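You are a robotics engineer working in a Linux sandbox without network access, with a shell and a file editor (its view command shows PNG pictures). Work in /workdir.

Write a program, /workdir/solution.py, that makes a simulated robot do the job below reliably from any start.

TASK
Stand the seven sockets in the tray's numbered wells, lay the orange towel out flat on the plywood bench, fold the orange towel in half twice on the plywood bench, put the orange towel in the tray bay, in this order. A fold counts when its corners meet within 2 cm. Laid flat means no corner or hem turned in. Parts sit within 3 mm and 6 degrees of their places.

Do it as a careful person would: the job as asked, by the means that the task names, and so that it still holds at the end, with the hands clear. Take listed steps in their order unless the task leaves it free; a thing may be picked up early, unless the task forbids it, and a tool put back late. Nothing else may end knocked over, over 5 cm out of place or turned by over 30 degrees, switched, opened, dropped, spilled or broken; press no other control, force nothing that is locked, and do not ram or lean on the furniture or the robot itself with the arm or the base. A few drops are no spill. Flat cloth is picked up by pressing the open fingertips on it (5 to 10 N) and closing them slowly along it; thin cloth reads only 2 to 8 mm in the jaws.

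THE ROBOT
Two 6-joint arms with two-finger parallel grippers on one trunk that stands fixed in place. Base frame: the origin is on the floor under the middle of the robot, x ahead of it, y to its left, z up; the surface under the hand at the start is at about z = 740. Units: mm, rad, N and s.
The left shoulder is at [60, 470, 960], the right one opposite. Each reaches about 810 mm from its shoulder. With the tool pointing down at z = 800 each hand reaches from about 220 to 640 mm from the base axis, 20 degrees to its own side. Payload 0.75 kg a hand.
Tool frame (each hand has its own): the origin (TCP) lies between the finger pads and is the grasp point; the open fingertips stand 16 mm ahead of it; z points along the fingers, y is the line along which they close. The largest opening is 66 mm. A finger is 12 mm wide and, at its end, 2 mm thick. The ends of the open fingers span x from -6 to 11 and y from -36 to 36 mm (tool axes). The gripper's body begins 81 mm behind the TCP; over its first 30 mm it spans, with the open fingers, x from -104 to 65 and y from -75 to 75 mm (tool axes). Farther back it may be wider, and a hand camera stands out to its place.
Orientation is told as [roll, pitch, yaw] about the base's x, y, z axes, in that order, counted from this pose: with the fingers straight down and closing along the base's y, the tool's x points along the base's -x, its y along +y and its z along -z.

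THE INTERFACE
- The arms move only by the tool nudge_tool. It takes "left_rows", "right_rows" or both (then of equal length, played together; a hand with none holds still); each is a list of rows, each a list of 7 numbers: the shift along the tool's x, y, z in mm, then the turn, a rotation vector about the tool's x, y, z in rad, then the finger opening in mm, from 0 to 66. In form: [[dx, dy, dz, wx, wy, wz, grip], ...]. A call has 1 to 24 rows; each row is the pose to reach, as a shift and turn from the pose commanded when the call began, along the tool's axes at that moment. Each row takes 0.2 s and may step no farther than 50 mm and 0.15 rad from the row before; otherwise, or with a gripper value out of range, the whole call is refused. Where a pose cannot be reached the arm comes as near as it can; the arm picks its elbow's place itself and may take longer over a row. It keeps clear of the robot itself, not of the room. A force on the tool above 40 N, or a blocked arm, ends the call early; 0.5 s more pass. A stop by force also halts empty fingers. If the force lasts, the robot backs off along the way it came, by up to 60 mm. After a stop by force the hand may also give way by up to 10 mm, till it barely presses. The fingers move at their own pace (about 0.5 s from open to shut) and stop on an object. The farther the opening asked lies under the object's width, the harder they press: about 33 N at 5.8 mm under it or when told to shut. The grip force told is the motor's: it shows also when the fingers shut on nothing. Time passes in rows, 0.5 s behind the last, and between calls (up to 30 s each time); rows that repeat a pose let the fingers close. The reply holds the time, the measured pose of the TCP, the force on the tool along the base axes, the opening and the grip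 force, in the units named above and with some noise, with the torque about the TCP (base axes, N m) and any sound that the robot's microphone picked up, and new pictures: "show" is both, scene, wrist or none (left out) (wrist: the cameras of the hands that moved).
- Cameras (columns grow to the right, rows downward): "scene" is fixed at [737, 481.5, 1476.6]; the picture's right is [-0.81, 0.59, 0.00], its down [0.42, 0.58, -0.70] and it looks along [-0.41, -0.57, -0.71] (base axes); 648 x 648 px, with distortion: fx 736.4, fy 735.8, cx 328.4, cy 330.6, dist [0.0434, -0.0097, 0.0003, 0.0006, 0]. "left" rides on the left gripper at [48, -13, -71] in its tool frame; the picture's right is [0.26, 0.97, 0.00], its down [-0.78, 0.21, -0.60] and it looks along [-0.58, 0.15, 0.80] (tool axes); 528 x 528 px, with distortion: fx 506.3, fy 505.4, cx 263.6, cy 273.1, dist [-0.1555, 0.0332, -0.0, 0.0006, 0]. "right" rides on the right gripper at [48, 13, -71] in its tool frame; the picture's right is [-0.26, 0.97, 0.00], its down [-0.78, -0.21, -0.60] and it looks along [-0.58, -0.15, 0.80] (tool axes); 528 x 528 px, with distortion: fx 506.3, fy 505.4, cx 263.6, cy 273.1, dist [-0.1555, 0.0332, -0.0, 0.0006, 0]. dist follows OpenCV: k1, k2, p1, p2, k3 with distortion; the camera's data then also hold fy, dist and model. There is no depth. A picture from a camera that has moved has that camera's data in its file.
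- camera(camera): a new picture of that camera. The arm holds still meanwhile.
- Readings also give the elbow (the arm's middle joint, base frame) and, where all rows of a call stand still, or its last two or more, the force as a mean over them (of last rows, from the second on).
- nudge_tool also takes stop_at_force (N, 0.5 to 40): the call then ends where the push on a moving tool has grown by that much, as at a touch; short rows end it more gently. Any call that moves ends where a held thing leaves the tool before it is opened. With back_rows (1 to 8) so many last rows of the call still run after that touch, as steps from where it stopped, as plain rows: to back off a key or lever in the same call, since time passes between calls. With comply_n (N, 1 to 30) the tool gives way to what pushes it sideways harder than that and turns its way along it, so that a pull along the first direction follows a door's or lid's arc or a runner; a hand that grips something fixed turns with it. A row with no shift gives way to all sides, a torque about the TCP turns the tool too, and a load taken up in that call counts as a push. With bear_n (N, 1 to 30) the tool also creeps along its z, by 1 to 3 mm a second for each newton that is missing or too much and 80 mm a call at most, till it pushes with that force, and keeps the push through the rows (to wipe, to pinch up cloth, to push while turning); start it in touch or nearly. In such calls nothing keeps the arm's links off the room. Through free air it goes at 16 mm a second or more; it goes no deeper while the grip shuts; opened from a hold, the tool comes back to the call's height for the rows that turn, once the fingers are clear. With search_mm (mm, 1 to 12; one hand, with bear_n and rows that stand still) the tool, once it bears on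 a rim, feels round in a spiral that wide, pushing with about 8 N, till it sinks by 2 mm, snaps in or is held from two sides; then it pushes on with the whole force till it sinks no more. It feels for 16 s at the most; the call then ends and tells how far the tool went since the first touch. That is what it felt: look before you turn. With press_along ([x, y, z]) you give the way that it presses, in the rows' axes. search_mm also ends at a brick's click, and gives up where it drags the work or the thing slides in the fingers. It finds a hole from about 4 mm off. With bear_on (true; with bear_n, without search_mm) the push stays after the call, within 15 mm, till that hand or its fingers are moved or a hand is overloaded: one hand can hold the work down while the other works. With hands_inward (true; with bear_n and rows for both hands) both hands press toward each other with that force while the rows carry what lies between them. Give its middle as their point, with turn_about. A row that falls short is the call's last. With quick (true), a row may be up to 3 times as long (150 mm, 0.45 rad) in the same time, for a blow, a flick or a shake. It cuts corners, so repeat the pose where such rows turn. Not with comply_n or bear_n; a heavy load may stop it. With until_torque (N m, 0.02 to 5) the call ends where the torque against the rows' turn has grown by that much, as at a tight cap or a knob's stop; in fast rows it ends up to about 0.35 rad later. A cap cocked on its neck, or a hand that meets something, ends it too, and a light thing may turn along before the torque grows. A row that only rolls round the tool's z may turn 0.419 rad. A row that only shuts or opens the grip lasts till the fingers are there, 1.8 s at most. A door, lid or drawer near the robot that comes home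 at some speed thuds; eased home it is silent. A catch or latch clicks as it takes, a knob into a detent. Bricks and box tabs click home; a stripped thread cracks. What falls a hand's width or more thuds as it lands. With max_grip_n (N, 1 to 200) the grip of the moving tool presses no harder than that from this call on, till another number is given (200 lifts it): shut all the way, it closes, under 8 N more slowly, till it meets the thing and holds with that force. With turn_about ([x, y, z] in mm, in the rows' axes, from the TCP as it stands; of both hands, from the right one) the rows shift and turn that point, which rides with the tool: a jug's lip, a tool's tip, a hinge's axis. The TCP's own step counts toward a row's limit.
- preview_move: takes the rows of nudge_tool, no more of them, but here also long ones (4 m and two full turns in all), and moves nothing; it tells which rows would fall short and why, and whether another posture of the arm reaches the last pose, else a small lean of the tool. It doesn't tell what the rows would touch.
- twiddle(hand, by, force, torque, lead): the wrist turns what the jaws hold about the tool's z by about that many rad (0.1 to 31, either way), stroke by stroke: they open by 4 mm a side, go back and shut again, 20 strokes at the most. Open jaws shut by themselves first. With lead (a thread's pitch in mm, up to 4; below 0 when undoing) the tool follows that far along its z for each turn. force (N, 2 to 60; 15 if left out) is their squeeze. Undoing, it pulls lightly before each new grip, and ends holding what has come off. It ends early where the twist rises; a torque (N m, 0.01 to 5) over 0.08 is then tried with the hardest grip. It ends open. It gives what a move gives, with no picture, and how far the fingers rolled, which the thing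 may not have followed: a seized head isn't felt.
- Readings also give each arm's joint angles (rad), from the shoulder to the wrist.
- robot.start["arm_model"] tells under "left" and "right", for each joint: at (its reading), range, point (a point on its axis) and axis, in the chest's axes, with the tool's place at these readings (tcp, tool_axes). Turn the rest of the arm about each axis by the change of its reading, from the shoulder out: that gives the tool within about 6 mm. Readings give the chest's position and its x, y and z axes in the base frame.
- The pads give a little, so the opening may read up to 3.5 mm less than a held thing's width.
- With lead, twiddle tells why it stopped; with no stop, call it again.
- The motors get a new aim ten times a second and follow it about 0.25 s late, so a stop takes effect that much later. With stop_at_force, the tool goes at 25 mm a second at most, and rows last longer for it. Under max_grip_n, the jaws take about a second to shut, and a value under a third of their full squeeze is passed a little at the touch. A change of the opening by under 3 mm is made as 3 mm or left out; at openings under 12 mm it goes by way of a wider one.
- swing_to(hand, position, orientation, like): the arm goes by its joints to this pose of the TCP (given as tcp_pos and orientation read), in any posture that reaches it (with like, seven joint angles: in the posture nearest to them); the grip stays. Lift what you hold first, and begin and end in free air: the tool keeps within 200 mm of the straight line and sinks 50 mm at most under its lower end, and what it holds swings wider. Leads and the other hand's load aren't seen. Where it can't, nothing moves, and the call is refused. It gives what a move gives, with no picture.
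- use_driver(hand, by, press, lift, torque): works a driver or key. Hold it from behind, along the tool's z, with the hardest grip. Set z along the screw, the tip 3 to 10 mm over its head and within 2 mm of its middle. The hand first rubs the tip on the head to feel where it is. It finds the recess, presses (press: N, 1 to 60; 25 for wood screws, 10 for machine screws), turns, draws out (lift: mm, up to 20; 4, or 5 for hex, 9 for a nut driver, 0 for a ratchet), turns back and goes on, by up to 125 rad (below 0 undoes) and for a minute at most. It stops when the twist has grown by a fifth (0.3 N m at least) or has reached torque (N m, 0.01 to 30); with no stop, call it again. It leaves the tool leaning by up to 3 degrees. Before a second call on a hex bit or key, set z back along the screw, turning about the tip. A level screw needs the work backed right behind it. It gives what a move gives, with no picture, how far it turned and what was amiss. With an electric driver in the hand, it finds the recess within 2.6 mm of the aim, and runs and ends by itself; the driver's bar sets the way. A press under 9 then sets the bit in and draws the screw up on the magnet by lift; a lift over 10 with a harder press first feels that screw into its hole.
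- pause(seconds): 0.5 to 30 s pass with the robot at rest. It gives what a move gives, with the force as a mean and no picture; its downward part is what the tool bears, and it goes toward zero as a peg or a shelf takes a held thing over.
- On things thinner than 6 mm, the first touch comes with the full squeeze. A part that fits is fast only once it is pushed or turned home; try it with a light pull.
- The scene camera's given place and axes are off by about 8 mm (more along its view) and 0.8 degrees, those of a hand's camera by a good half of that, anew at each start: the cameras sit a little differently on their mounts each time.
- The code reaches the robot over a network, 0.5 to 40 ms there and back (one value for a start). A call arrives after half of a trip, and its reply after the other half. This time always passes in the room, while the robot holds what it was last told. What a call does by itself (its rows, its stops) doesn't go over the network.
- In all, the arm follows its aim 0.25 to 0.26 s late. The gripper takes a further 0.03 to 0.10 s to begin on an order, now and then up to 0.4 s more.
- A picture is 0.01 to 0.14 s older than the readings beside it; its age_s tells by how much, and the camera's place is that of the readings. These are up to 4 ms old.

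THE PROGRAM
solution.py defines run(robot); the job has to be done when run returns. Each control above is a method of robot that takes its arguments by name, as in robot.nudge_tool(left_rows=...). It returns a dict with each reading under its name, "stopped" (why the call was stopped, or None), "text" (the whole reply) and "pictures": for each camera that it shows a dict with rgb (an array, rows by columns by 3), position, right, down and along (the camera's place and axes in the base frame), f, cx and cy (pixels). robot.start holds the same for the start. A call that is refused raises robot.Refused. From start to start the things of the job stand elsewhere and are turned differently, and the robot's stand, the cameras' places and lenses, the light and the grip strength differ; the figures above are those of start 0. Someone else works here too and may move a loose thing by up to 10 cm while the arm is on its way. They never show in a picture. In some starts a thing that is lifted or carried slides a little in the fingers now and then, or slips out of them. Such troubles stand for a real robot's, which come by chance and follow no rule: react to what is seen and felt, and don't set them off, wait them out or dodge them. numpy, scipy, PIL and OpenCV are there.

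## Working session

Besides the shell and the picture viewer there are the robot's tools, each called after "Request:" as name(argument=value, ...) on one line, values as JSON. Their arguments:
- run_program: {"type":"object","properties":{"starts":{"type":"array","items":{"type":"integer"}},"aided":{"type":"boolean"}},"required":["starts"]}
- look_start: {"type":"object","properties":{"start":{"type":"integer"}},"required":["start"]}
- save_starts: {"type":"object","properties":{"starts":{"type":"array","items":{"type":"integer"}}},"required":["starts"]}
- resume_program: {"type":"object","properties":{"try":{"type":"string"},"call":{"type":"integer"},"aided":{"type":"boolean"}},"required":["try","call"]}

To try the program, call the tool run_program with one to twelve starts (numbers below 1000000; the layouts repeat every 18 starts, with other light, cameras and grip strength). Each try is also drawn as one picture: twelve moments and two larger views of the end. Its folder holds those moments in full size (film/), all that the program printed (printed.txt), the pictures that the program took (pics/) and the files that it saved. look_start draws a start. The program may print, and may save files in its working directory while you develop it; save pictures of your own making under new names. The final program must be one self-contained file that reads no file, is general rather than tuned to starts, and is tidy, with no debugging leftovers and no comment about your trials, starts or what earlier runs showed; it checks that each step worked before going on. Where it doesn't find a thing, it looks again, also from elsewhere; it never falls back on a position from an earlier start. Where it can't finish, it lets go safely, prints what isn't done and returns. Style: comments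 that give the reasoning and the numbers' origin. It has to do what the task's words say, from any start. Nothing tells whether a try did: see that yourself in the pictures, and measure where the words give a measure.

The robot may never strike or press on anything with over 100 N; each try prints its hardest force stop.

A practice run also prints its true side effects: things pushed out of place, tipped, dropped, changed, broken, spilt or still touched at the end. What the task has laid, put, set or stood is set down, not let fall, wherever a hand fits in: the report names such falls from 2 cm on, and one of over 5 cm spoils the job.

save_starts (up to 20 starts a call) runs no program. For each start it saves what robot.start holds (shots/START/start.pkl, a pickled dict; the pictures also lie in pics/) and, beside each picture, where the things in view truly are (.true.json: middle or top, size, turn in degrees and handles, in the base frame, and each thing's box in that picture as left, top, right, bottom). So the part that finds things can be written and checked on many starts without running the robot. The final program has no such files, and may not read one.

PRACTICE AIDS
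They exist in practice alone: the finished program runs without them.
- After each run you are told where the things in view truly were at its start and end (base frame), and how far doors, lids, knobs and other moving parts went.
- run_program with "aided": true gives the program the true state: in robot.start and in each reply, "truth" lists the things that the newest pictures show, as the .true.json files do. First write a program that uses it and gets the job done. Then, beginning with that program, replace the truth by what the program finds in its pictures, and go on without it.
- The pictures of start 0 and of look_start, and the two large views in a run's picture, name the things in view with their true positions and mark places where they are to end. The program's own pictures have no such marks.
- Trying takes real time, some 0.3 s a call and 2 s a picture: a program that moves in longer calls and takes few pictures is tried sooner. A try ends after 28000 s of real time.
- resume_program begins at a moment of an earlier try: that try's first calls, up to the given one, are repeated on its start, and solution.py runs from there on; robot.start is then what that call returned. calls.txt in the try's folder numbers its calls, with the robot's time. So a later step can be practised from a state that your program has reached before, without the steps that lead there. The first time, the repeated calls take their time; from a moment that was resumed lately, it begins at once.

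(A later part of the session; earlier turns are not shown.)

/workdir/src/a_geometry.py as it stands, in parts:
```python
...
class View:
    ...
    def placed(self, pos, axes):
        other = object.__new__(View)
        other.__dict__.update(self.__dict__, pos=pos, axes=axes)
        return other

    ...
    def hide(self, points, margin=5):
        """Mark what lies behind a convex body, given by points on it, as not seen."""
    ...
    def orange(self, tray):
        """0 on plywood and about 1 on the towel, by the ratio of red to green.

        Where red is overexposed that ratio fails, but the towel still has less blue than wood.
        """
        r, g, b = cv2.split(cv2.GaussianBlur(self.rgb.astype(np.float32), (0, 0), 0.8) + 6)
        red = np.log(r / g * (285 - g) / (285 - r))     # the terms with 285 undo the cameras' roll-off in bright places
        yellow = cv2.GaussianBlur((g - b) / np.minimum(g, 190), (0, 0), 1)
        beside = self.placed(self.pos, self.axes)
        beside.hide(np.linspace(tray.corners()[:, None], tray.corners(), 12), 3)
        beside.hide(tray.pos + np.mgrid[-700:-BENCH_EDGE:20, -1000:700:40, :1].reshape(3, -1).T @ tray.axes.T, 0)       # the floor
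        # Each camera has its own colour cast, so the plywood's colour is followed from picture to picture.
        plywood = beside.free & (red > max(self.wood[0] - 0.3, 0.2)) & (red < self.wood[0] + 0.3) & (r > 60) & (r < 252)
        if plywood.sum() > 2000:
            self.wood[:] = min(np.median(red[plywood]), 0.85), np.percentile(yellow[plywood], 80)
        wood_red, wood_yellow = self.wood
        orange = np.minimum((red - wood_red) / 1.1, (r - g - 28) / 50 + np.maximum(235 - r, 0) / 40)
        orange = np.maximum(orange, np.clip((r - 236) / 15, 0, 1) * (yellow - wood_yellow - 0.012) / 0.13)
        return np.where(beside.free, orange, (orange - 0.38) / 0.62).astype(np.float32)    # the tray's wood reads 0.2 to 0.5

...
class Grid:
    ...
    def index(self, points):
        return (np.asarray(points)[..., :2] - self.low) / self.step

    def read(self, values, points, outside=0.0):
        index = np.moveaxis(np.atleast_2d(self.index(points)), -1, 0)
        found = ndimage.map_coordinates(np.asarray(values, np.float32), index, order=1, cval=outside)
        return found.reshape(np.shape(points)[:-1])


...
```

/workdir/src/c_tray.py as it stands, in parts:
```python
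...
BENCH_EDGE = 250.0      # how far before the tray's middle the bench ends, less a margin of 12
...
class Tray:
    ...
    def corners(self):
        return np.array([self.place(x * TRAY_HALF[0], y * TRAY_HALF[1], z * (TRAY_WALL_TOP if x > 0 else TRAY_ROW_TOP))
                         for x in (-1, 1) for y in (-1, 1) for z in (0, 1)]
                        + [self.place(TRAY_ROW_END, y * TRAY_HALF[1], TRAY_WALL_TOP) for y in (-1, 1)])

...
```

View /tmp/o.png

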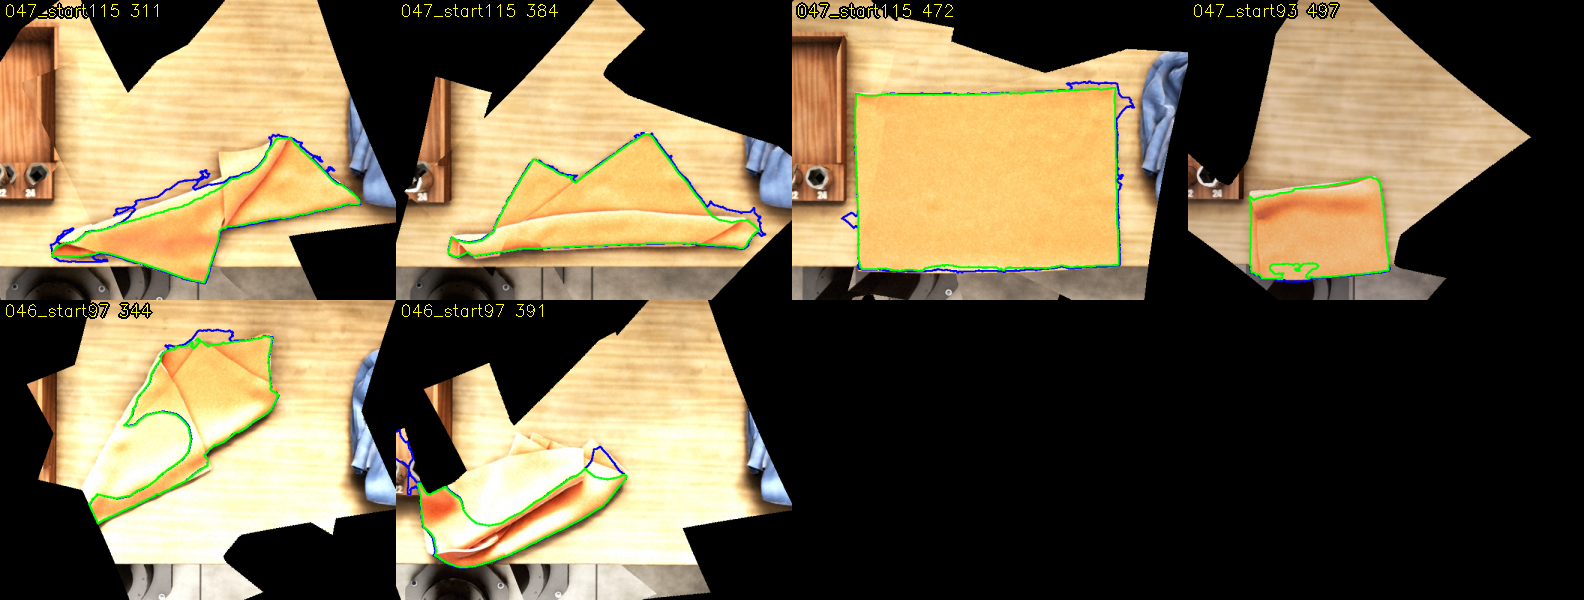

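```bash
cd /workdir; python3 - <<'E'
s=open('src/a_geometry.py').read()
a=s.index("        beside = self.placed(self.pos, self.axes)\n        beside.hide(np.linspace(tray"); b=s.index("        # Each camera has its own colour cast")
s=s[:a]+'''        bench = self.placed(self.pos, self.axes)
        bench.hide(np.linspace(tray.corners()[:, None], tray.corners(), 12), 3)
        on_tray = ~bench.free
        bench.hide(tray.pos + np.mgrid[-700:-BENCH_EDGE:20, -1000:700:40, :1].reshape(3, -1).T @ tray.axes.T, 0)        # the floor
'''+s[b:]
s=s.replace("plywood = beside.free & (red > max","plywood = bench.free & (red > max").replace("np.where(beside.free, orange, (orange - 0.38) / 0.62)","np.where(on_tray, (orange - 0.38) / 0.62, orange)")
open('src/a_geometry.py','w').write(s)
E
sed -n 166,190p src/a_geometry.py; sed -n 208,300p src/a_geometry.py; sed -n 60,210p src/c_tray.py
```

```text
    def orange(self, tray):
        """0 on plywood and about 1 on the towel, by the ratio of red to green.

        Where red is overexposed that ratio fails, but the towel still has less blue than wood.
        """
        r, g, b = cv2.split(cv2.GaussianBlur(self.rgb.astype(np.float32), (0, 0), 0.8) + 6)
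        red = np.log(r / g * (285 - g) / (285 - r))     # the terms with 285 undo the cameras' roll-off in bright places
        yellow = cv2.GaussianBlur((g - b) / np.minimum(g, 190), (0, 0), 1)
        bench = self.placed(self.pos, self.axes)
        bench.hide(np.linspace(tray.corners()[:, None], tray.corners(), 12), 3)
        on_tray = ~bench.free
        bench.hide(tray.pos + np.mgrid[-700:-BENCH_EDGE:20, -1000:700:40, :1].reshape(3, -1).T @ tray.axes.T, 0)        # the floor
        # Each camera has its own colour cast, so the plywood's colour is followed from picture to picture.
        plywood = bench.free & (red > max(self.wood[0] - 0.3, 0.2)) & (red < self.wood[0] + 0.3) & (r > 60) & (r < 252)
        if plywood.sum() > 2000:
            self.wood[:] = min(np.median(red[plywood]), 0.85), np.percentile(yellow[plywood], 80)
        wood_red, wood_yellow = self.wood
        orange = np.minimum((red - wood_red) / 1.1, (r - g - 28) / 50 + np.maximum(235 - r, 0) / 40)
        orange = np.maximum(orange, np.clip((r - 236) / 15, 0, 1) * (yellow - wood_yellow - 0.012) / 0.13)
        return np.where(on_tray, (orange - 0.38) / 0.62, orange).astype(np.float32)    # the tray's wood reads 0.2 to 0.5

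    def edges(self, blur):
        """Each pixel's edge as a complex number: strength (0 to 1) and its normal's angle doubled."""
        if blur not in self.edge_maps:
    """A rectangle of the bench, sampled so that map[i, j] lies at low + step * (i, j)."""

    def __init__(self, low, high, step):
        self.low, self.step = np.array(low[:2], float), step
        self.shape = tuple(int(n) for n in np.ceil((np.array(high[:2]) - self.low) / step) + 1)

    def points(self, z):
        xy = self.place(np.stack(np.indices(self.shape), -1))
        return np.dstack([xy, np.full(self.shape, float(z))])

    def place(self, index):
        return self.low + self.step * np.asarray(index, float)

    def index(self, points):
        return (np.asarray(points)[..., :2] - self.low) / self.step

    def read(self, values, points, outside=0.0):
        index = np.moveaxis(np.atleast_2d(self.index(points)), -1, 0)
        found = ndimage.map_coordinates(np.asarray(values, np.float32), index, order=1, cval=outside)
        return found.reshape(np.shape(points)[:-1])


class Outline:
    """Sample points of a model's edges, each with the edge's direction and a way across it."""

    def __init__(self):
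        self.points, self.along, self.across = np.zeros((3, 0, 3))

    def add(self, points, along, across):
        self.points = np.vstack([self.points, points])
        self.along = np.vstack([self.along, np.broadcast_to(along, np.shape(points))])
        self.across = np.vstack([self.across, np.broadcast_to(across, np.shape(points))])

    def line(self, a, b, across, count, trim=0.08):
        part = np.linspace(trim, 1 - trim, count)[:, None]
        self.add((1 - part) * a + part * b, unit(np.subtract(b, a)), across)

    def circle(self, centre, radius, count, axes=np.eye(3)):
        angle = np.arange(count) * 2 * np.pi / count
        out = np.c_[np.cos(angle), np.sin(angle), 0 * angle] @ axes.T
        self.add(centre + radius * out, np.cross(axes[:, 2], out), out)

    def seek(self, view, image, reach, rising=True):
        """Look across each point, up to reach pixels either way, for the image's edge.

        With rising, only edges count at which the image grows in the direction across.
        Returns the edges' pixels, their normals and their strength (0 where there is none).
        """
        pixels = view.project(self.points)
        tangent = view.project(self.points + 0.3 * self.along) - pixels
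        normal = tangent[:, ::-1] * [1, -1] / (np.linalg.norm(tangent, axis=1)[:, None] + 1e-9)
        side = ((view.project(self.points + 0.3 * self.across) - pixels) * normal).sum(1)
        normal *= np.sign(side)[:, None]
        offsets = np.arange(-reach - 1.5, reach + 1.6, 0.5)
        probes = pixels[:, None] + offsets[:, None] * normal[:, None]
        slide = normal[:, None, ::-1] * [1, -1]     # averaging along the edge quietens the grain
        profile = sum(ndimage.map_coordinates(image, np.moveaxis(probes + k * slide, -1, 0)[::-1], order=1)
                      for k in (-1, 0, 1)) / 3
        slope = profile[:, 4:] - profile[:, :-4]
        slope = slope if rising else np.abs(slope)
        rows, peak = np.arange(len(slope)), slope[:, 1:-1].argmax(1) + 1
        before, top, after = slope[rows, peak - 1], slope[rows, peak], slope[rows, peak + 1]
        fine = np.clip(0.5 * (before - after) / (before - 2 * top + after - 1e-9), -1, 1)
        offset = offsets[peak + 2] + 0.5 * fine
        found = view.sees(probes[:, 0]) & view.sees(probes[:, -1]) & (top >= before) & (top >= after)
        return pixels + offset[:, None] * normal, normal, np.where(found, np.maximum(top, 0), 0)


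def robust_fit(misses, start, spread, width):
    """Improve parameters so that misses(parameters), in pixels, vanish.

    Misses well beyond width count as outliers; spread is how far from zero each parameter is
    expected. Returns the parameters, the misses left and the data's information matrix.
    """
    first = misses(start)
    slopes = np.array([(misses(start + 1e-2 * step) - first) / 1e-2 for step in np.diag(spread)]).T
    left = first
    for stage in (2.0, 1.5, 1.2, 1.0, 1.0):
        weight = 1 / (1 + (left / (width * stage)) ** 2) ** 2
        information = slopes.T @ (slopes * weight[:, None])
        step = -np.linalg.solve(information + np.eye(len(start)), slopes.T @ (first * weight) + start / spread)
        left = first + slopes @ step
    return start + step * spread, left, information / np.outer(spread, spread)


            sides += [((-x, s * y), (TRAY_ROW_END - 10, s * y), (0, -s), TRAY_ROW_TOP, 6),
                      ((TRAY_ROW_END, s * y), (x, s * y), (0, -s), TRAY_WALL_TOP, 22)]
        for a, b, inward, top, count in sides:
            z = 0.0 if (eye[:2] - a) @ inward < 0 else top
            outline.line(self.place(*a, z), self.place(*b, z), self.axes @ at(inward, 0), count, 0.04)
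        return outline


def match_row(view, near, reach, yaws, scales=(1.0,), filled=()):
    """Search a rectified picture for the dark wells and the white numbers beside them.

    Returns the three best matches, each as its score, the tray and the scale it appears at:
    the row also resembles itself when shifted by one well.
    """
    grid = Grid(near[:2] - reach - 162, near[:2] + reach + 162, 1.5)
    grey, seen = view.resample(grid.points(BENCH + TRAY_ROW_TOP), np.log(view.grey() + 0.15))
    seen = seen.astype(np.float32)
    grey = seen * (grey - cv2.GaussianBlur(grey * seen, (0, 0), 9) / (cv2.GaussianBlur(seen, (0, 0), 9) + 1e-3))
    grey = np.clip(grey, -0.6, 0.6)
    half = int(160 / grid.step)
    trials, scores = [(yaw, scale) for yaw in yaws for scale in scales], []
    for yaw, scale in trials:
        pattern = np.zeros((2 * half + 1, 2 * half + 1), np.float32)
        for size in SIZES:
            radius = WELL_RADIUS[size]
            spots = [] if size in filled else [(WELL_X, radius + 5, 0.7), (WELL_X, radius, -1.0)]
            for x, spot, value in spots + [(LABEL_X, 10, -0.5), (LABEL_X, 6, 1.5)]:
                i, j, _ = 16 * (half + turn(yaw * UP) @ [x - WELL_X, WELL_Y[size], 0] * scale / grid.step)
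                cv2.circle(pattern, (int(j), int(i)), int(16 * spot * scale / grid.step), value, -1, cv2.LINE_8, 4)
        scores.append(cv2.matchTemplate(grey, pattern, cv2.TM_CCORR) / np.abs(pattern).sum())
    best, which, matches = np.max(scores, 0), np.argmax(scores, 0), []
    for index in peaks(best, int(18 / grid.step))[:3]:
        yaw, scale = trials[which[index]]
        middle = grid.place(np.add(index, half)) - WELL_X * heading(yaw)[:2]
        matches.append((float(best[index]), Tray(*middle, yaw), scale))
    return matches


def fit_to_tray(view, tray, reaches, spread, wells=SIZES):
    """Move the camera until the tray's edges fall on those in its picture.

    spread is how far the camera may be off, as a turn about the row's middle and a shift.
    Returns the view, the information on these six and the number of edge points that agree.
    """
    grey, redness, pivot = view.grey(), view.redness(), tray.well(17)
    rims, step = tray.rims(wells), np.zeros(6)
    for reach in reaches:
        current = view.moved(step, pivot)
        sides = tray.silhouette(current.pos)
        found = [rims.seek(current, grey, reach), sides.seek(current, redness, reach)]
        good = np.r_[found[0][2] > 0.08, found[1][2] > 0.04]
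        points = np.vstack([rims.points, sides.points])[good]
        pixels, normals = (np.vstack([f[k] for f in found])[good] for k in (0, 1))
        # Edges of hue are softer than the wells' rims and lean towards their darker side.
        trust = np.r_[np.ones(len(rims.points)), np.full(len(sides.points), 0.6)][good]

        def misses(s):
            return ((view.moved(s, pivot).project(points) - pixels) * normals).sum(1) * trust
        step, left, information = robust_fit(misses, step, np.asarray(spread, float), max(reach / 2.5, 1.0))
    return view.moved(step, pivot), information, int((np.abs(left) < 1.0).sum())


def snap_to_tray(view, tray, reach=65, filled=()):
    """fit_to_tray for a camera whose place is known only within some degrees."""
    yaws, here = tray.yaw + np.radians(np.arange(-10, 10.1, 1.25)), tray.place(WELL_X, 0, TRAY_ROW_TOP)
    fits = []
    for _, seen, scale in match_row(view, here, reach, yaws, (0.96, 1.0, 1.04), filled):
        back = turn((tray.yaw - seen.yaw) * UP)
        guess = view.placed(here + back @ (view.pos - seen.place(WELL_X, 0, TRAY_ROW_TOP)) / scale, view.axes @ back.T)
        fits.append(fit_to_tray(guess, tray, (14, 10, 7, 5, 3, 2), [0.06] * 3 + [8.0] * 3, set(SIZES) - set(filled)))
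    return max(fits, key=lambda fit: fit[2])


def tray_as_seen(tray, view, fitted, pivot):
    """The tray, moved so that view sees it (best near pivot) as the fitted camera sees it now."""
    back = view.axes.T @ fitted.axes
    moved = Tray(0, 0, tray.yaw + turn_vector(back)[2])
    moved.pos[:2] = (view.pos + back @ (pivot - fitted.pos) - moved.axes @ tray.local(pivot))[:2]
    return moved


def fit_fingertips(arm, views, opening):
    """Find the camera's place on the hand from the fingers; False if they do not show.

    The black fingers are what stays put while warm-coloured wood passes behind them.
    """
    warmth = cv2.GaussianBlur(np.mean([v.rgb for v in views], 0).astype(np.float32) @ np.float32([1, 0, -0.8]), (0, 0), 1.0)
    dark, light = np.percentile(warmth, [5, 55])
    image = np.clip((warmth - dark) / (0.7 * (light - dark)), 0, 1)
    outline = Outline()
    for s in (-1, 1):
        near, far = np.array([5.2, s * opening / 2, TIP]), np.array([-5.2, s * opening / 2, TIP])
        outline.line(near, far, UP, 12, 0.15)
        outline.line(far, far + [-5.5, 0, -30], -X_AXIS, 12, 0.15)
        outline.line(near, near + [0, s * 10.8, -10], UP, 10, 0.15)
    view = views[0].placed(arm.mount_pos, arm.mount_axes)
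    shifts = 2.0 * (np.indices((23, 23, 23)).reshape(3, -1).T - 11)
    (outer, seen), (inner, _) = (view.resample(outline.points + k * outline.across - shifts[:, None], image) for k in (2, -2))
    shift = shifts[np.argmax(((outer - inner) * seen).mean(1) - 2e-4 * (shifts ** 2).sum(1))]
    for reach in (14, 10, 7, 5, 3):
        pixels, normals, strength = outline.seek(view.placed(arm.mount_pos + shift, view.axes), image, reach)
        good = strength > 0.15

        def misses(s):
            return ((view.project(outline.points - s) - pixels) * normals).sum(1)[good]
        shift, left, _ = robust_fit(misses, shift, np.full(3, 8.0), max(reach / 1.5, 3.0))
    arm.camera_pos = arm.mount_pos + shift
    dbg("fingers", arm.name, shift, (np.abs(left) < 3).sum(), np.median(np.abs(left)))  #DBG
    return (np.abs(left) < 3).sum() >= 42      # more than one finger's worth of the 68 points


def solve_calibration(arms, tray, sightings):
    """Fit both arms' errors and the tray's place to the cameras' places as the tray tells them.

    A sighting is (arm, view as read, view fitted to the tray, information of that fit).
    Returns the tray, and by how many standard deviations each sighting disagrees.
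    """
    count, pivot = len(ERROR_SPREAD), tray.well(17)
    # No constant errors explain a picture better than this: 0.05 degrees and 0.25 mm.
    floor = np.diag(np.repeat([1e-3, 0.25], 3) ** 2)
    prior = np.r_[np.ones(2 * count), 1e-3, 1e-3, 0.1]

    def miss(x, arm, read, fitted):
        model = arm.calibrated(read, x[:-3] * ERROR_SPREAD)
        model = model.moved(np.r_[0, 0, -x[-1] / 100, 0, 0, 0], tray.pos + at(x[-3:-1], 0))
        spin = fitted.axes.T @ model.axes
        return np.r_[turn_vector(spin), fitted.pos - pivot - spin @ (model.pos - at(x[-3:-1], 0) - pivot)]
    x = np.r_[np.concatenate([arm.errors / ERROR_SPREAD for arm in arms]), 0, 0, 0]
    for widths in ((1000, 100, 30, 10), (10, 6, 4, 4)):
        misses, slopes = np.zeros((len(sightings), 6)), np.zeros((len(sightings), 6, len(x)))
        for k, (arm, read, fitted, information) in enumerate(sightings):
            own = np.r_[count * arms.index(arm) + np.arange(count), -3, -2, -1]
            weight = np.linalg.cholesky(np.linalg.inv(np.linalg.inv(information / 4 + 1e-6 * np.eye(6)) + floor)).T
            misses[k] = weight @ miss(x[own], arm, read, fitted)
            for index, step in zip(own, 0.01 * np.eye(len(own))):
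                slopes[k, :, index] = (weight @ miss(x[own] + step, arm, read, fitted) - misses[k]) / 0.01
        left = misses
        for width in widths:        # a bad fit must not sway the rest
            weighted = slopes / (1 + (left ** 2).sum(1) / width ** 2)[:, None, None]
            step = -np.linalg.solve(np.einsum("kij,kil", weighted, slopes) + np.diag(prior),
                                    np.einsum("kij,ki", weighted, misses) + prior * x)
            left = misses + slopes @ step
        x = x + step
    for k, arm in enumerate(arms):
        arm.errors = x[count * k:count * (k + 1)] * ERROR_SPREAD
    return Tray(*(tray.pos[:2] + x[-3:-1]), tray.yaw + x[-1] / 100), np.linalg.norm(left, axis=1)
```

```bash
cd /workdir; sed -n 1,300p src/e_sockets.py | grep -v "#DBG"
```

```text
# ======================================================================================
# Sockets
# ======================================================================================

# Outer diameter and height of each size, measured in pictures; a well is 1.8 mm wider.
DIAMETER = dict(zip(SIZES, (16.2, 18.8, 21.7, 24.7, 27.5, 31.1, 34.5)))
HEIGHT = dict(zip(SIZES, (37.0, 38.0, 39.0, 40.0, 42.0, 43.0, 45.0)))
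DRIVE = {size: 9.5 if size < 17 else 12.7 for size in SIZES}
CHAMFER, WELL_DEPTH = 1.0, 14.2
# Fingertips over the socket's foot. A deep grasp keeps the socket from pivoting on the pads,
# and still brings it to within 4 mm of the well's floor.
GRASP_HEIGHT = 12.0
TRAVEL = BENCH + 70.0       # clears seated sockets (53 mm over the bench) and the heap of cloth
SURE = 0.52                 # edge agreement: sockets reach 0.6 to 0.8, clutter 0.4
FAIR = 0.44                 # the flanks of a fallen socket mirror the bench, so it reaches less,
FAINT = 0.3                 # and less still from the side, where neither of its ends shows


class Socket:
    """A socket's size and pose: the middle of its foot, and axes whose z points to its mouth."""

    def __init__(self, size, foot, axes=np.eye(3), score=0.0):
        self.size, self.foot, self.axes, self.score = size, np.array(foot, float), axes, score
        self.radius, self.height = DIAMETER[size] / 2, HEIGHT[size]

    @classmethod
    def lying(cls, size, ground, towards):
        """A socket on its side over a point of the ground, with its mouth towards a bearing."""
        axes = turn(towards * UP) @ turn(np.pi / 2 * Y_AXIS)
        return cls(size, ground + DIAMETER[size] / 2 * UP - HEIGHT[size] / 2 * axes[:, 2], axes)

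    @property
    def top(self):
        return self.foot + self.height * self.axes[:, 2]

    @property
    def middle(self):
        return (self.foot + self.top) / 2

    @property
    def fallen(self):
        return self.tilt > 0.8

    @property
    def tilt(self):
        return float(np.arccos(np.clip(self.axes[2, 2], -1, 1)))

    def body(self):
        """Points round the foot and the mouth."""
        ring = self.radius * np.array([heading(angle) for angle in np.arange(12) * np.pi / 6]) @ self.axes.T
        return np.vstack([self.foot + ring, self.top + ring])

    def distance(self, points):
        """How far points lie outside the socket."""
        local = (points - self.foot) @ self.axes
        return np.maximum(np.linalg.norm(local[..., :2], axis=-1) - self.radius,
                          np.abs(local[..., 2] - self.height / 2) - self.height / 2)

    def grasp(self, yaw, lean):
        """The tool's pose, with yaw and lean in the socket's own axes, that centres it on the pads."""
        axes = tool_axes(yaw, lean)
        ahead = np.clip(11 * np.tan(lean) - 1.5, 7 - self.radius, self.radius - 7)
        tip = (GRASP_HEIGHT + 7 * np.sin(abs(lean))) * UP + ahead * heading(yaw)
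        return self.foot + self.axes @ (tip - TIP * axes[:, 2]), self.axes @ axes

    def carried(self, old, new):
        """This socket after the hand that holds it has gone from one pose to another."""
        spin = new[1] @ old[1].T
        return Socket(self.size, new[0] + spin @ (self.foot - old[0]), spin @ self.axes, self.score)

    def outline(self, eye):
        """The edges that show from eye, about the middle of the mouth: points and directions."""
        r, h, c = self.radius, self.height, CHAMFER
        sight = self.axes.T @ (eye - self.top)
        angle = np.arange(36) * np.pi / 18
        out, along = np.c_[np.cos(angle), np.sin(angle), 0 * angle], np.c_[-np.sin(angle), np.cos(angle), 0 * angle]
        near = out @ sight > r
        edges = [(r * out - c * UP, along, (out + UP) @ sight > r), (r * out - h * UP, along, near | (sight[2] < -h))]
        if not -h < sight[2] < 0:       # an end shows: the mouth's hexagon, or the square drive in the foot
            z, flats, width = (0, 6, self.size) if sight[2] > 0 else (-h, 4, DRIVE[self.size])
            flat, slide = np.divmod((np.arange(36) + 0.5) * flats / 36, 1)
            side = np.c_[-np.sin(flat * 2 * np.pi / flats), np.cos(flat * 2 * np.pi / flats), 0 * flat]
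            hole = width / 2 * (np.cross(side, UP) + 6 / flats * (slide[:, None] - 0.5) * side)
            edges += [((r - c) * out + z * UP, along, ...), (hole + z * UP, side, ...)]
        if norm(sight[:2]) > 1.5 * r:
            for graze in np.array([-1, 1]) * np.arccos(r / norm(sight[:2])):
                line = r * heading(bearing(sight) + graze) - np.linspace(0.15, 0.95, 9)[:, None] * h * UP
                edges.append((line, np.tile(UP, (9, 1)), ...))
        return tuple(np.vstack([edge[k][edge[2]] for edge in edges]) @ self.axes.T for k in (0, 1))

    def gleams(self, view):
        """True if the rim round the mouth shows as bright grey steel, unlike wood or an empty well.

        Against the picture's median, steel has under 0.5 of the warmth and over 0.75 of the blue;
        an empty well, whose edges fit nearly as well, has over 0.8 and under 0.5.
        """
        ring = np.array([[heading(k * np.pi / 12) for k in range(24)]]) @ self.axes.T
        rim, seen = view.resample(self.top + (self.radius - CHAMFER + 0.55 * self.size) / 2 * ring)
        if seen.sum() < 6:
            return False
        (red, _, blue), (usual_red, _, usual_blue) = (np.median(rgb + 8.0, 0) for rgb in (rim[seen], view.rgb[view.free][::50]))
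        return np.log(red / blue) < 0.65 * np.log(usual_red / usual_blue) and blue > 0.6 * usual_blue

    def fitted(self, view, shifts, turns=(), blurs=(0.8, 0.55, 0.4, 0.28, 0.25, 0.25), count=300):
        """The pose nearby whose edges run best along those in the picture.

        shifts and turns list the ways in which the pose is unsure, each as long as the doubt.
        Polished steel mirrors its surroundings, so only the edges' direction counts, not their
        sign. The search draws poses at random and closes in on the best (cross-entropy method),
        in a picture blurred by fewer millimetres in each round.
        """
        random = np.random.default_rng(0)
        ways = np.array([[*shift, 0, 0, 0] for shift in shifts] + [[0, 0, 0, *spin] for spin in turns])
        mean, spread, socket = np.zeros(len(ways) + 1), np.diag([1.0] * len(ways) + [0.6]), self
        for blur in blurs:
            points, along = socket.outline(view.pos)
            draws = random.normal(size=(count, len(mean))) @ spread.T
            draws[0] = 0
            steps = draws[:, :-1] @ ways + np.outer(draws[:, -1], np.r_[0, 0, 0, socket.axes[:, 2]])
            spins = Rotation.from_rotvec(steps[:, 3:]).as_matrix()
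            # Only the hole shows a turn about the axis; the silhouette must not turn with it.
            tilts = Rotation.from_rotvec(draws[:, :-1] @ ways[:, 3:]).as_matrix()
            inner = (np.linalg.norm(np.cross(points, socket.axes[:, 2]), axis=1) < self.radius - CHAMFER - 0.01)[None, :, None]
            moved, ahead = (np.where(inner, p @ spins.swapaxes(1, 2), p @ tilts.swapaxes(1, 2))
                            + socket.top + steps[:, None, :3] for p in (points, points + 0.3 * along))
            pixels = blur * view.focal[0] / norm(self.top - view.pos)
            scores = view.agreement(moved, ahead, 2 ** (np.clip(round(2 * np.log2(pixels)), -1, 6) / 2))
            order = np.argsort(0.002 * ((mean + draws)[:, :-1] ** 2).sum(1) - scores)[:count // 10]
            weights = np.linspace(1, 0.1, len(order)) ** 2
            best = np.average(draws[order], 0, weights)
            spread = np.linalg.cholesky(1.2 * np.cov(draws[order].T, aweights=weights) + 0.04 * spread @ spread.T)
            mean, step = mean + best, np.average(steps[order], 0, weights)
            axes = turn(step[3:]) @ socket.axes
            socket = Socket(self.size, socket.top + step[:3] - self.height * axes[:, 2], axes, scores[order[0]])
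        return socket


def spot_standing(view, tray, near, reach, sizes):
    """The upright sockets of these sizes round a point; on the tray only if that point is.

    Rings of each size are tried all over the picture, rectified at the height of the mouths;
    the best places are then fitted with the whole outline of the sizes that come into question.
    """
    grid, level = Grid(near[:2] - reach, near[:2] + reach, 0.8), tray.ground(near) + HEIGHT[17]
    flat = view.rectified(grid, level)
    edges = flat.edges(1.2) * flat.free
    offset = (np.indices((53, 53)).T - 26) @ [1, 1j] * grid.step
    scores = []
    for size in SIZES:
        rings = sum(np.exp(-((np.abs(offset) - radius) / 0.9) ** 2) for radius in (DIAMETER[size] / 2 - 0.3, 0.53 * size))
        kernel = rings * np.exp(2j * np.angle(offset)) / rings.sum()
        scores.append(sum(cv2.filter2D(part(edges).astype(np.float32), -1, part(kernel)) for part in (np.real, np.imag)))
    found = []
    for index in peaks(np.max(scores, 0) * ((tray.distance(grid.points(level)) > 4) | (tray.distance(near) < 0)), 10, 0.25)[:10]:
        pixel, likely = view.project(at(grid.place(index), level)), SIZES[np.argmax([score[index] for score in scores])]
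        guesses = [Socket(size, at(view.hit(pixel, z + HEIGHT[size]), z))
                   for size in sizes if size >= likely - 3 for z in BENCH + np.array([0, TRAY_FLOOR, TRAY_ROW_TOP])]
        fits = [guess.fitted(view, np.diag([1, 1, 0.5]), count=200) for guess in guesses if tray.ground(guess.foot) == guess.foot[2]]
        found += sorted((fit for fit in fits if fit.score > SURE and fit.gleams(view)), key=lambda fit: -fit.score)[:1]
    return found


def fit_lying(view, tray, size, middle, towards):
    """A socket lying about along a bearing, fitted with its mouth at the one end and at the other."""
    guesses = (Socket.lying(size, at(middle, tray.ground(middle)), towards + k * np.pi) for k in (0, 1))
    return [guess.fitted(view, np.diag([2.5, 2.5, 0.5]), [0.08 * UP], (1.2, 0.8, 0.55, 0.4, 0.28, 0.25), 200) for guess in guesses]


def spot_lying(view, tray, near, reach, sizes):
    """The fallen sockets of these sizes round a point: patches of grey steel on the warm wood."""
    grid = Grid(near[:2] - reach, near[:2] + reach, 1.0)
    points, (red, _, blue) = grid.points(BENCH + 14), cv2.split(cv2.GaussianBlur(view.rgb.astype(np.float32), (0, 0), 1.0) + 8)
    warmth, seen = view.resample(points, np.log(red / blue))
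    seen &= tray.local(points)[..., 0] > -255
    labels, count = ndimage.label(ndimage.binary_opening(seen & (warmth < 0.55 * np.median(warmth[seen])), iterations=3))
    found = []
    for label in range(1, count + 1):
        patch = points[labels == label]
        middle, sides, angle = cv2.minAreaRect(patch[:, :2].astype(np.float32))
        likely = sorted((size for size in sizes if 0.5 < len(patch) / (DIAMETER[size] * HEIGHT[size]) < 1.6),
                        key=lambda size: abs(DIAMETER[size] - min(sides)))
        fits = [fit for size in likely[:3] for k in (0, 1) if 28 < sides[k] < 62
                for fit in fit_lying(view, tray, size, at(middle, BENCH), np.radians(angle + 90 * k))]
        found += sorted((fit for fit in fits if fit.score > FAIR), key=lambda fit: -fit.score)[:1]
    return found


class SocketWork(Cell):
    """Finds the sockets and stands each in its well."""

    def __init__(self, robot):
        super().__init__(robot)
        self.loose = []         # sockets known to be outside their wells
        self.seated = set()     # sizes seen standing in their wells
        self.cloth = []         # points of the bench seen covered by the towel
        self.mirages = []       # places that turned out to hold no socket that can be taken

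    def in_well(self, size):
        return Socket(size, self.tray.well(size) - WELL_DEPTH * UP)

    def obstacles(self, without=None):
        return [s for s in self.loose if s is not without] + [self.in_well(size) for size in self.seated]

    def unseated(self):
        return sorted(set(SIZES) - self.seated)

    # ---- finding ----

    def remember(self, sockets):
        """Note sightings; of two at one place, the surer stands. A size may be one off until seen close."""
        for socket in sockets:
            refuted = sum(norm(socket.middle - place) < 10 for place in self.mirages)
            rivals = [s for s in self.loose if norm(s.middle - socket.middle) < 15 or (s.fallen and s.size == socket.size)]
            if (refuted < 1 + 2 * (socket.score > 0.62)
                    and all(norm((self.tray.well(size) - socket.foot)[:2]) > 15 for size in self.seated)
                    and all((not socket.fallen, socket.score) > (not s.fallen, s.score) for s in rivals)):
                self.loose = [s for s in self.loose if s not in rivals] + [socket]

    def shows_seated(self, view, size):
        """True if the picture shows the socket standing on the floor of its well, 14 mm under the rim."""
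        wanted = self.in_well(size)
        seen = wanted.fitted(view, np.diag([1.5, 1.5, 2]), 0.03 * np.eye(3)[:2])
        return seen.score > SURE and norm(seen.top - wanted.top) < 6 and seen.gleams(view)

    def review_wells(self):
        """Look along the row: find the tray anew, and see which sockets stand in their wells."""
        known, self.seated = self.seated, set()
        for y in (-60, 60, -120, 120):
            arm = self.look_down(self.tray.place(WELL_X, y, 40), 300)
            if arm:
                view = self.look(arm)
                fitted, _, agree = snap_to_tray(view, self.tray, 120, known)
                moved = tray_as_seen(self.tray, view, fitted, self.tray.well(17))
                if agree > 60 and norm(moved.well(17) - self.tray.well(17)) > 6:
                    self.tray = moved
                self.seated |= {size for size in self.unseated() if self.shows_seated(view, size)}
            if y > 0 and self.seated >= known:
                return

    def survey(self, first=None):
        """Look down on the bench, place after place, until all loose sockets are found."""
        strip = [self.tray.place(-170, y, 30) for y in (130, -30, -190, -350)]
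        wider = [self.tray.place(x, y, 30) for x, y in ((-190, 270), (-200, 50), (-200, -110), (-20, 70), (-20, -70), (-60, -260),
                                                        (-150, -480), (-30, 230), (80, -260), (60, -450))]
        self.loose, self.cloth, views = [], [], []
        for target in ([] if first is None else [at(first, BENCH + 30)]) + strip + wider:
            arm = self.look_down(target, 330)
            if arm:
                views.append((self.look(arm), target))
                view = views[-1][0]
                self.remember(spot_standing(view, self.tray, target, 190, self.unseated()))
                places = Grid(target - 190, target + 190, 6).points(BENCH + 10)
                orange, seen = view.resample(places, view.orange(self.tray))
                self.cloth += list(places[seen & (orange > 0.5)])
            # Edges tell a fallen socket's size poorly, so those are sought once the others are known.
            for view, place in views if len(views) >= len(strip) or len(self.obstacles()) == len(SIZES) - 1 else ():
                for socket in self.obstacles():
                    view.hide(socket.body(), 3)
                self.remember(spot_lying(view, self.tray, place, 190, set(SIZES) - {s.size for s in self.obstacles()}))
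            if len(self.obstacles()) >= len(SIZES):
                return

    def find_mouth(self, socket):
        """A fallen socket as seen from beyond its ends, or None if it is no longer there."""
        line, lead, fits = bearing(socket.axes[:, 2]), 0.0, []
        for towards in sorted((line, line + np.pi), key=lambda angle: -np.cos(angle)):
            arm = self.look_down(socket.middle, 260, unit(heading(towards) - UP))
            if arm and abs(lead) < 0.06:
                view = self.look(arm)
                seen = fit_lying(view, self.tray, socket.size, socket.middle, line)
                if max(fit.score for fit in seen) > FAIR:
                    lead, fits = lead + seen[0].score - seen[1].score, seen
            if abs(lead) > 0.06:
                break
        return fits[int(lead < 0)] if fits else None

    def close_look(self, arm, socket):
        """The socket as seen from just behind the grasp, or None if it is no longer there."""
        view = self.look(arm)
        if socket.fallen:
            seen = [socket.fitted(view, np.diag([2, 2, 0.5]), [0.04 * UP], (1.2, 0.8, 0.55, 0.4, 0.28))]
        else:
            seen = spot_standing(view, self.tray, socket.foot, 45, self.unseated())
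        return max((s for s in seen if norm(s.foot - socket.foot) < 12 and s.score > FAINT), key=lambda s: s.score, default=None)

    # ---- planning ----

    def best_grasp(self, arm, socket, lean, spare, others):
        """Cost and pose of the roomiest grasp with this lean; a fallen socket leaves one yaw only."""
        best = (np.inf, None)
        for yaw in [bearing(socket.axes.T @ UP * -lean)] if socket.fallen else np.arange(48) * np.pi / 24:
            pos, axes = socket.grasp(yaw, lean)
            if arm.reaches(pos, axes) and arm.reaches(pos + 70 * UP, axes, 10):
                cost = 0.5 * abs(arm.angles(pos, axes)[5])
                if cost < best[0]:
```

```bash
cd /workdir; sed -n 300,540p src/e_sockets.py | grep -v "#DBG"; sed -n 660,672p src/f_towel.py
```

```text
                if cost < best[0]:
                    room = self.clearance((pos, axes), 2 * socket.radius + spare, others, self.cloth)
                    best = min(best, (cost + 0.12 * max(8 - room, 0) ** 2, (pos, axes)), key=lambda option: option[0])
        return best

    def plan(self, socket, goal):
        """The cheapest way to make socket into goal: cost, arm, and the tool's pose at both.

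        The hand's body clears the bench up to a lean of 0.85 rad, just enough to right a fallen
        socket: it is taken leaning from its mouth's side, and stood up leaning the other way.
        """
        others, best = self.obstacles(socket), (np.inf, None, None, None)
        leans = np.arange(0, 0.61, 0.1)
        if socket.fallen:
            leans = np.outer((1.57, 1.35, 1.1) if goal.fallen else (0.82,), (1, -1)).ravel()
        for lean in leans:
            for arm in self.arms:
                # Leant by over 0.4 rad, the camera sees a held socket from the side and misjudges its tilt.
                cost = 8 * (abs(lean) - leans[0]) ** 2 + 60 * max(lean - 0.4, 0) * (not socket.fallen)
                start = self.best_grasp(arm, socket, lean, 14, others) if cost < best[0] else (np.inf, None)
                if cost + start[0] < best[0]:
                    end = self.best_grasp(arm, goal, lean, 10, others)
                    best = min(best, (cost + start[0] + end[0], arm, start[1], end[1]), key=lambda option: option[0])
        return best

    def free_places(self, socket):
        """Places on the bench with room for the socket, those between the arms first."""
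        places = [self.tray.place(x, y - self.tray.pos[1], 0) for y in sorted(range(-250, 251, 25), key=abs) for x in (-190, -215, -160)]
        return [place for place in places if self.tray.distance(place) > 40
                and all(s.distance(place + 10 * UP) > 42 for s in self.obstacles(socket))
                and np.linalg.norm(np.reshape(self.cloth, (-1, 3)) - place, axis=1).min(initial=99) > 35]

    def stopover(self, socket):
        """A pose on the free bench that the socket can be given, and from which it can go on."""
        places = self.free_places(socket)
        steps = [(Socket(socket.size, place), self.in_well(socket.size)) for place in places]
        if socket.fallen:
            steps += [(Socket.lying(socket.size, place, k * np.pi / 4), Socket(socket.size, place)) for place in places for k in range(8)]
        loose, self.loose = self.loose, [s for s in self.loose if s is not socket]
        goal = next((goal for limit in (4, 6) for goal, then in steps
                     if self.plan(socket, goal)[0] < limit and self.plan(goal, then)[0] < limit), None)
        self.loose = loose
        return goal

    def next_step(self, socket):
        """The socket's next pose, and plan's way to it."""
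        goal = self.in_well(socket.size)
        way = (np.inf, None, None, None) if socket.fallen else self.plan(socket, goal)
        stop = self.stopover(socket) if way[0] > 6 else None
        return (stop, self.plan(socket, stop)) if stop else (goal, way)

    # ---- handling ----

    def pick(self, arm, socket, pose):
        """Grasp the socket. Returns it if the fingers' gap fits its size (the pads give by about 0.6 mm)."""
        miss = self.creep(arm, pose, pose[1][:, 2], (42, 22, 8, 0), grip=2 * socket.radius + 14)
        for _ in range(2):
            if norm(miss) > 2.5:
                miss = self.creep(arm, pose, UP, (0,))
        if norm(miss) < 5:
            self.set_grip(arm, 0, rows=2)
            size = min(SIZES, key=lambda size: abs(DIAMETER[size] - 0.6 - arm.gap)) if socket.fallen else socket.size
            if abs(DIAMETER[size] - 0.6 - arm.gap) < 1.4:
                return Socket(size, socket.foot, socket.axes)
        self.let_go(arm, 2 * socket.radius + 14)
        return None

    def let_go(self, arm, opening):
        """Open the fingers and draw them back along their length."""
        self.set_grip(arm, opening, rows=2)
        pos, axes = arm.goal
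        self.move(arm, (pos + axes[:, 2] * 70 / axes[2, 2], axes), step=18)

    def look_in_hand(self, arm, expected):
        """Measure how the socket sits in the fingers. Returns it, or None, and the picture."""
        view, (x, y, z) = self.look(arm), arm.pose[1].T
        bare = view.placed(view.pos, view.axes)
        bare.free = np.ones_like(view.free)
        held = expected.fitted(bare, [2 * x, 1.5 * y, 2 * z], [0.03 * x, 0.06 * y])
        if held.score < 0.6:        # it may have slid or pivoted on the pads
            guesses = [Socket(held.size, arm.tip + turn(pivot * y) @ (expected.foot - arm.tip) + slide * z, turn(pivot * y) @ expected.axes)
                       for slide in (-4, 0, 5, 10, 15) for pivot in (-0.4, -0.2, 0, 0.2, 0.4)]
            slid = max((guess.fitted(bare, [3 * x, y, 3 * z], [0.03 * x, 0.1 * y], (1.2, 0.8, 0.55, 0.4, 0.28), 200)
                        for guess in guesses), key=lambda fit: fit.score)
            held = slid if slid.score > held.score + 0.1 else held
        held = held.fitted(bare, [0.5 * x, 0.4 * y, 0.5 * z], [0.012 * x, 0.02 * y], (0.28, 0.25, 0.2, 0.2))
        return held if held.score > FAIR else None, view

    def follow_tray(self, view, hidden):
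        """Correct the tray's place by a close picture, if that shows enough of its edges."""
        for socket in hidden:
            view.hide(socket.body(), 4)
        fitted, _, agree = fit_to_tray(view, self.tray, (14, 9, 6, 4, 3), [0.002, 0.002, 0.012, 3, 3, 0.5])
        if agree >= 14:
            self.tray = tray_as_seen(self.tray, view, fitted, self.tray.well(hidden[0].size))

    def sink(self, arm, held, axes):
        """Feel the held socket into its well with the tool turned to axes; True once it is in.

        Every move leaves the wrist about a millimetre off, which is all the play there is. So
        the foot is kept pressed on the rim by some 3 N (the arm yields 1 mm to a newton) and
        steered by the readings, in a widening spiral, until it sinks. Harder, it would pivot
        between the pads or drag the tray.
        """
        well, (pos, now) = self.tray.well(held.size), arm.pose
        hold = now.T @ (held.foot - pos)
        enough = min(WELL_DEPTH, (axes @ (TIP * UP - hold))[2] - 5.5 * abs(axes[2, 0])) - 3
        self.creep(arm, (well + 2 * UP - axes @ hold, axes), -UP, (32, 18, 8, 3, 0))
        lag, push, last = (arm.goal[0] - arm.pose[0])[2], 3.0, -np.inf
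        for step in range(18):
            pos, now = arm.pose
            miss = well - pos - now @ hold
            if miss[2] > enough:
                return True
            if miss[2] > 2:     # inside: the wall steers, and only its friction has to be overcome
                push, steer = push + 1.5 if miss[2] < last + 1 else 3.5, 0.3 * miss
            else:
                push, steer = 3.0, 0.8 * (miss + 0.16 * max(step - 5, 0) * heading(2.0 * step))
            if push > 9:
                break
            last = miss[2]
            self.play({arm: [(at(arm.goal[0] + steer, pos[2] + lag - push), arm.goal[1])]})
        return False

    def seat(self, arm, held, pose):
        """Bring the held socket over its well and stand it there. Returns it if it is still held."""
        axes = pose[1]
        for _ in range(3):
            hold = arm.pose[1].T @ (held.foot - arm.pose[0])
            # Looking from behind the grasp shows the well's rim beside the socket's foot.
            over = self.tray.well(held.size) - axes @ hold + axes[:, 2] * (TRAVEL - 3 - BENCH - TRAY_ROW_TOP) / axes[2, 2]
            before = arm.pose
            self.move(arm, (at(arm.goal[0], max(arm.goal[0][2], over[2] + 8)), arm.goal[1]), (over + 8 * UP, axes), (over, axes), step=30)
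            if arm.gap < held.radius:
                return None
            held = held.carried(before, arm.pose)
            seen, view = self.look_in_hand(arm, held)
            if seen is None:
                break
            self.follow_tray(view, [seen] + self.obstacles())
            before = arm.pose
            axes = turn(np.cross(seen.axes[:, 2], UP)) @ before[1]
            if self.sink(arm, seen, axes):
                return self.let_go(arm, 2 * held.radius + 10)
            held = seen.carried(before, arm.pose)
        return held

    def set_down(self, arm, held, goal, pose):
        """Put the held socket on the bench. False if it is lost on the way."""
        before = arm.pose
        over = pose[0] + (TRAVEL - BENCH) * UP
        self.move(arm, (at(arm.goal[0], max(arm.goal[0][2], over[2])), arm.goal[1]), (over, pose[1]), step=30)
        if arm.gap < held.radius:
            return False
        held = self.look_in_hand(arm, held.carried(before, arm.pose))[0] or held.carried(before, arm.pose)
        axes = turn(np.cross(held.axes[:, 2], goal.axes[:, 2])) @ arm.pose[1]
        miss = self.creep(arm, (goal.foot - axes @ arm.pose[1].T @ (held.foot - arm.pose[0]), axes), -UP, (30, 12, 3, -2))
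        self.let_go(arm, 2 * held.radius + 14)
        self.loose.append(goal)
        return True

    def put_back(self, arm, held, taken):
        """Stand a socket that will not go into its well on the nearest free place.

        If the hand can do that nowhere, it returns to the pose in which the socket was taken.
        """
        for place in sorted(self.free_places(held), key=lambda place: norm(place - held.foot)):
            for spin in (0, 0.5, -0.5, 1, -1):
                goal = Socket(held.size, place, turn(spin * UP) @ turn(np.cross(held.axes[:, 2], UP)) @ held.axes)
                pose = (place + goal.axes @ held.axes.T @ (arm.pose[0] - held.foot), goal.axes @ held.axes.T @ arm.pose[1])
                if arm.reaches(*pose) and self.clearance(pose, 2 * held.radius + 14, self.obstacles()) > 3:
                    return self.set_down(arm, held, goal, pose)
        self.travel(arm, (taken[0] + 25 * UP, taken[1]))
        self.move(arm, taken, step=8, stop_at_force=8)
        self.let_go(arm, 2 * held.radius + 14)

    def transfer(self, socket):
        """Take one socket a step nearer to its well. False if things are not as believed."""
        self.loose.remove(socket)
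        seen = self.find_mouth(socket) if socket.fallen else socket
        for _ in range(3):
            goal, (_, arm, start, end) = self.next_step(seen) if seen else (None, [None] * 4)
            if arm is None:
                self.mirages.append(socket.middle)
                return False
            socket = seen
            self.park(self.other(arm))
            self.travel(arm, (start[0] + start[1][:, 2] * 62 / start[1][2, 2], start[1]), grip=OPEN)
            seen = self.close_look(arm, socket)
            if seen and seen.size == socket.size and norm(seen.foot - socket.foot) < 4:
                break
        else:
            return False
        held = self.pick(arm, seen, (start[0] + at(seen.middle - socket.middle, 0), start[1]))
        if held is None:
            return False
        if self.tray.distance(goal.foot) > 0:
            goal = Socket.lying(held.size, at(goal.middle, BENCH), bearing(goal.axes[:, 2])) if goal.fallen else Socket(held.size, goal.foot)
            return self.set_down(arm, held, goal, end)
        taken = arm.pose
        held = self.seat(arm, held, end)
        if held and arm.gap > held.radius:
            self.put_back(arm, held, taken)
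        elif arm.grip > 0:
            self.set_grip(arm, OPEN)
            self.seated |= {size for size in [seen.size] if self.shows_seated(self.look(arm), size)}
        return seen.size in self.seated

    def stand_sockets(self):
        self.survey()
        for _ in range(4 * len(SIZES)):
            # The roomiest first: each one gone makes room for the rest. Fallen ones need the most.
            socket = min((s for s in self.loose if s.size not in self.seated), default=None,
                         key=lambda s: 1e3 if s.fallen else min(self.plan(s, self.in_well(s.size))[0], 1e4))
            if socket is None or not self.transfer(socket):
                self.review_wells()
                if not self.unseated():
                    return
                self.survey(socket and socket.middle)
                if not self.loose:
                    if socket is None and not self.mirages:
                        break
                    self.mirages = []       # one of them may have been a socket after all
        raise Stuck(f"sockets not in their wells: {self.unseated()}")
        """Bring fingertips to points, allowing for the lag that their last move left.

        The hands lean out from the given (or present) axes as far as reach demands. What two hands lag towards
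        each other is the pull of the hem, and is left alone.
        """
        lags, axes = {arm: arm.goal[0] - arm.pose[0] for arm in tips}, axes or {arm: arm.pose[1] for arm in tips}
        sideways, paths = np.mean([lag[1] for lag in lags.values()]), {}
        for arm, lag in lags.items():
            tip, outwards = tips[arm] + [lag[0], sideways, lag[2]], np.cross(heading(arm.outward(tips[arm])), UP)
            leant = [turn(lean * outwards) @ arm.goal[1] @ arm.pose[1].T @ axes[arm] for lean in np.arange(0, 0.6, 0.02)]
            turned = next((a for a in leant if arm.reaches(tip - TIP * a[:, 2], a, 8)), leant[0])
            paths[arm] = arm.glide(arm.goal, (tip - TIP * turned[:, 2], turned), 16)
        return self.play({arm: path + path[-1:] for arm, path in paths.items()})
```

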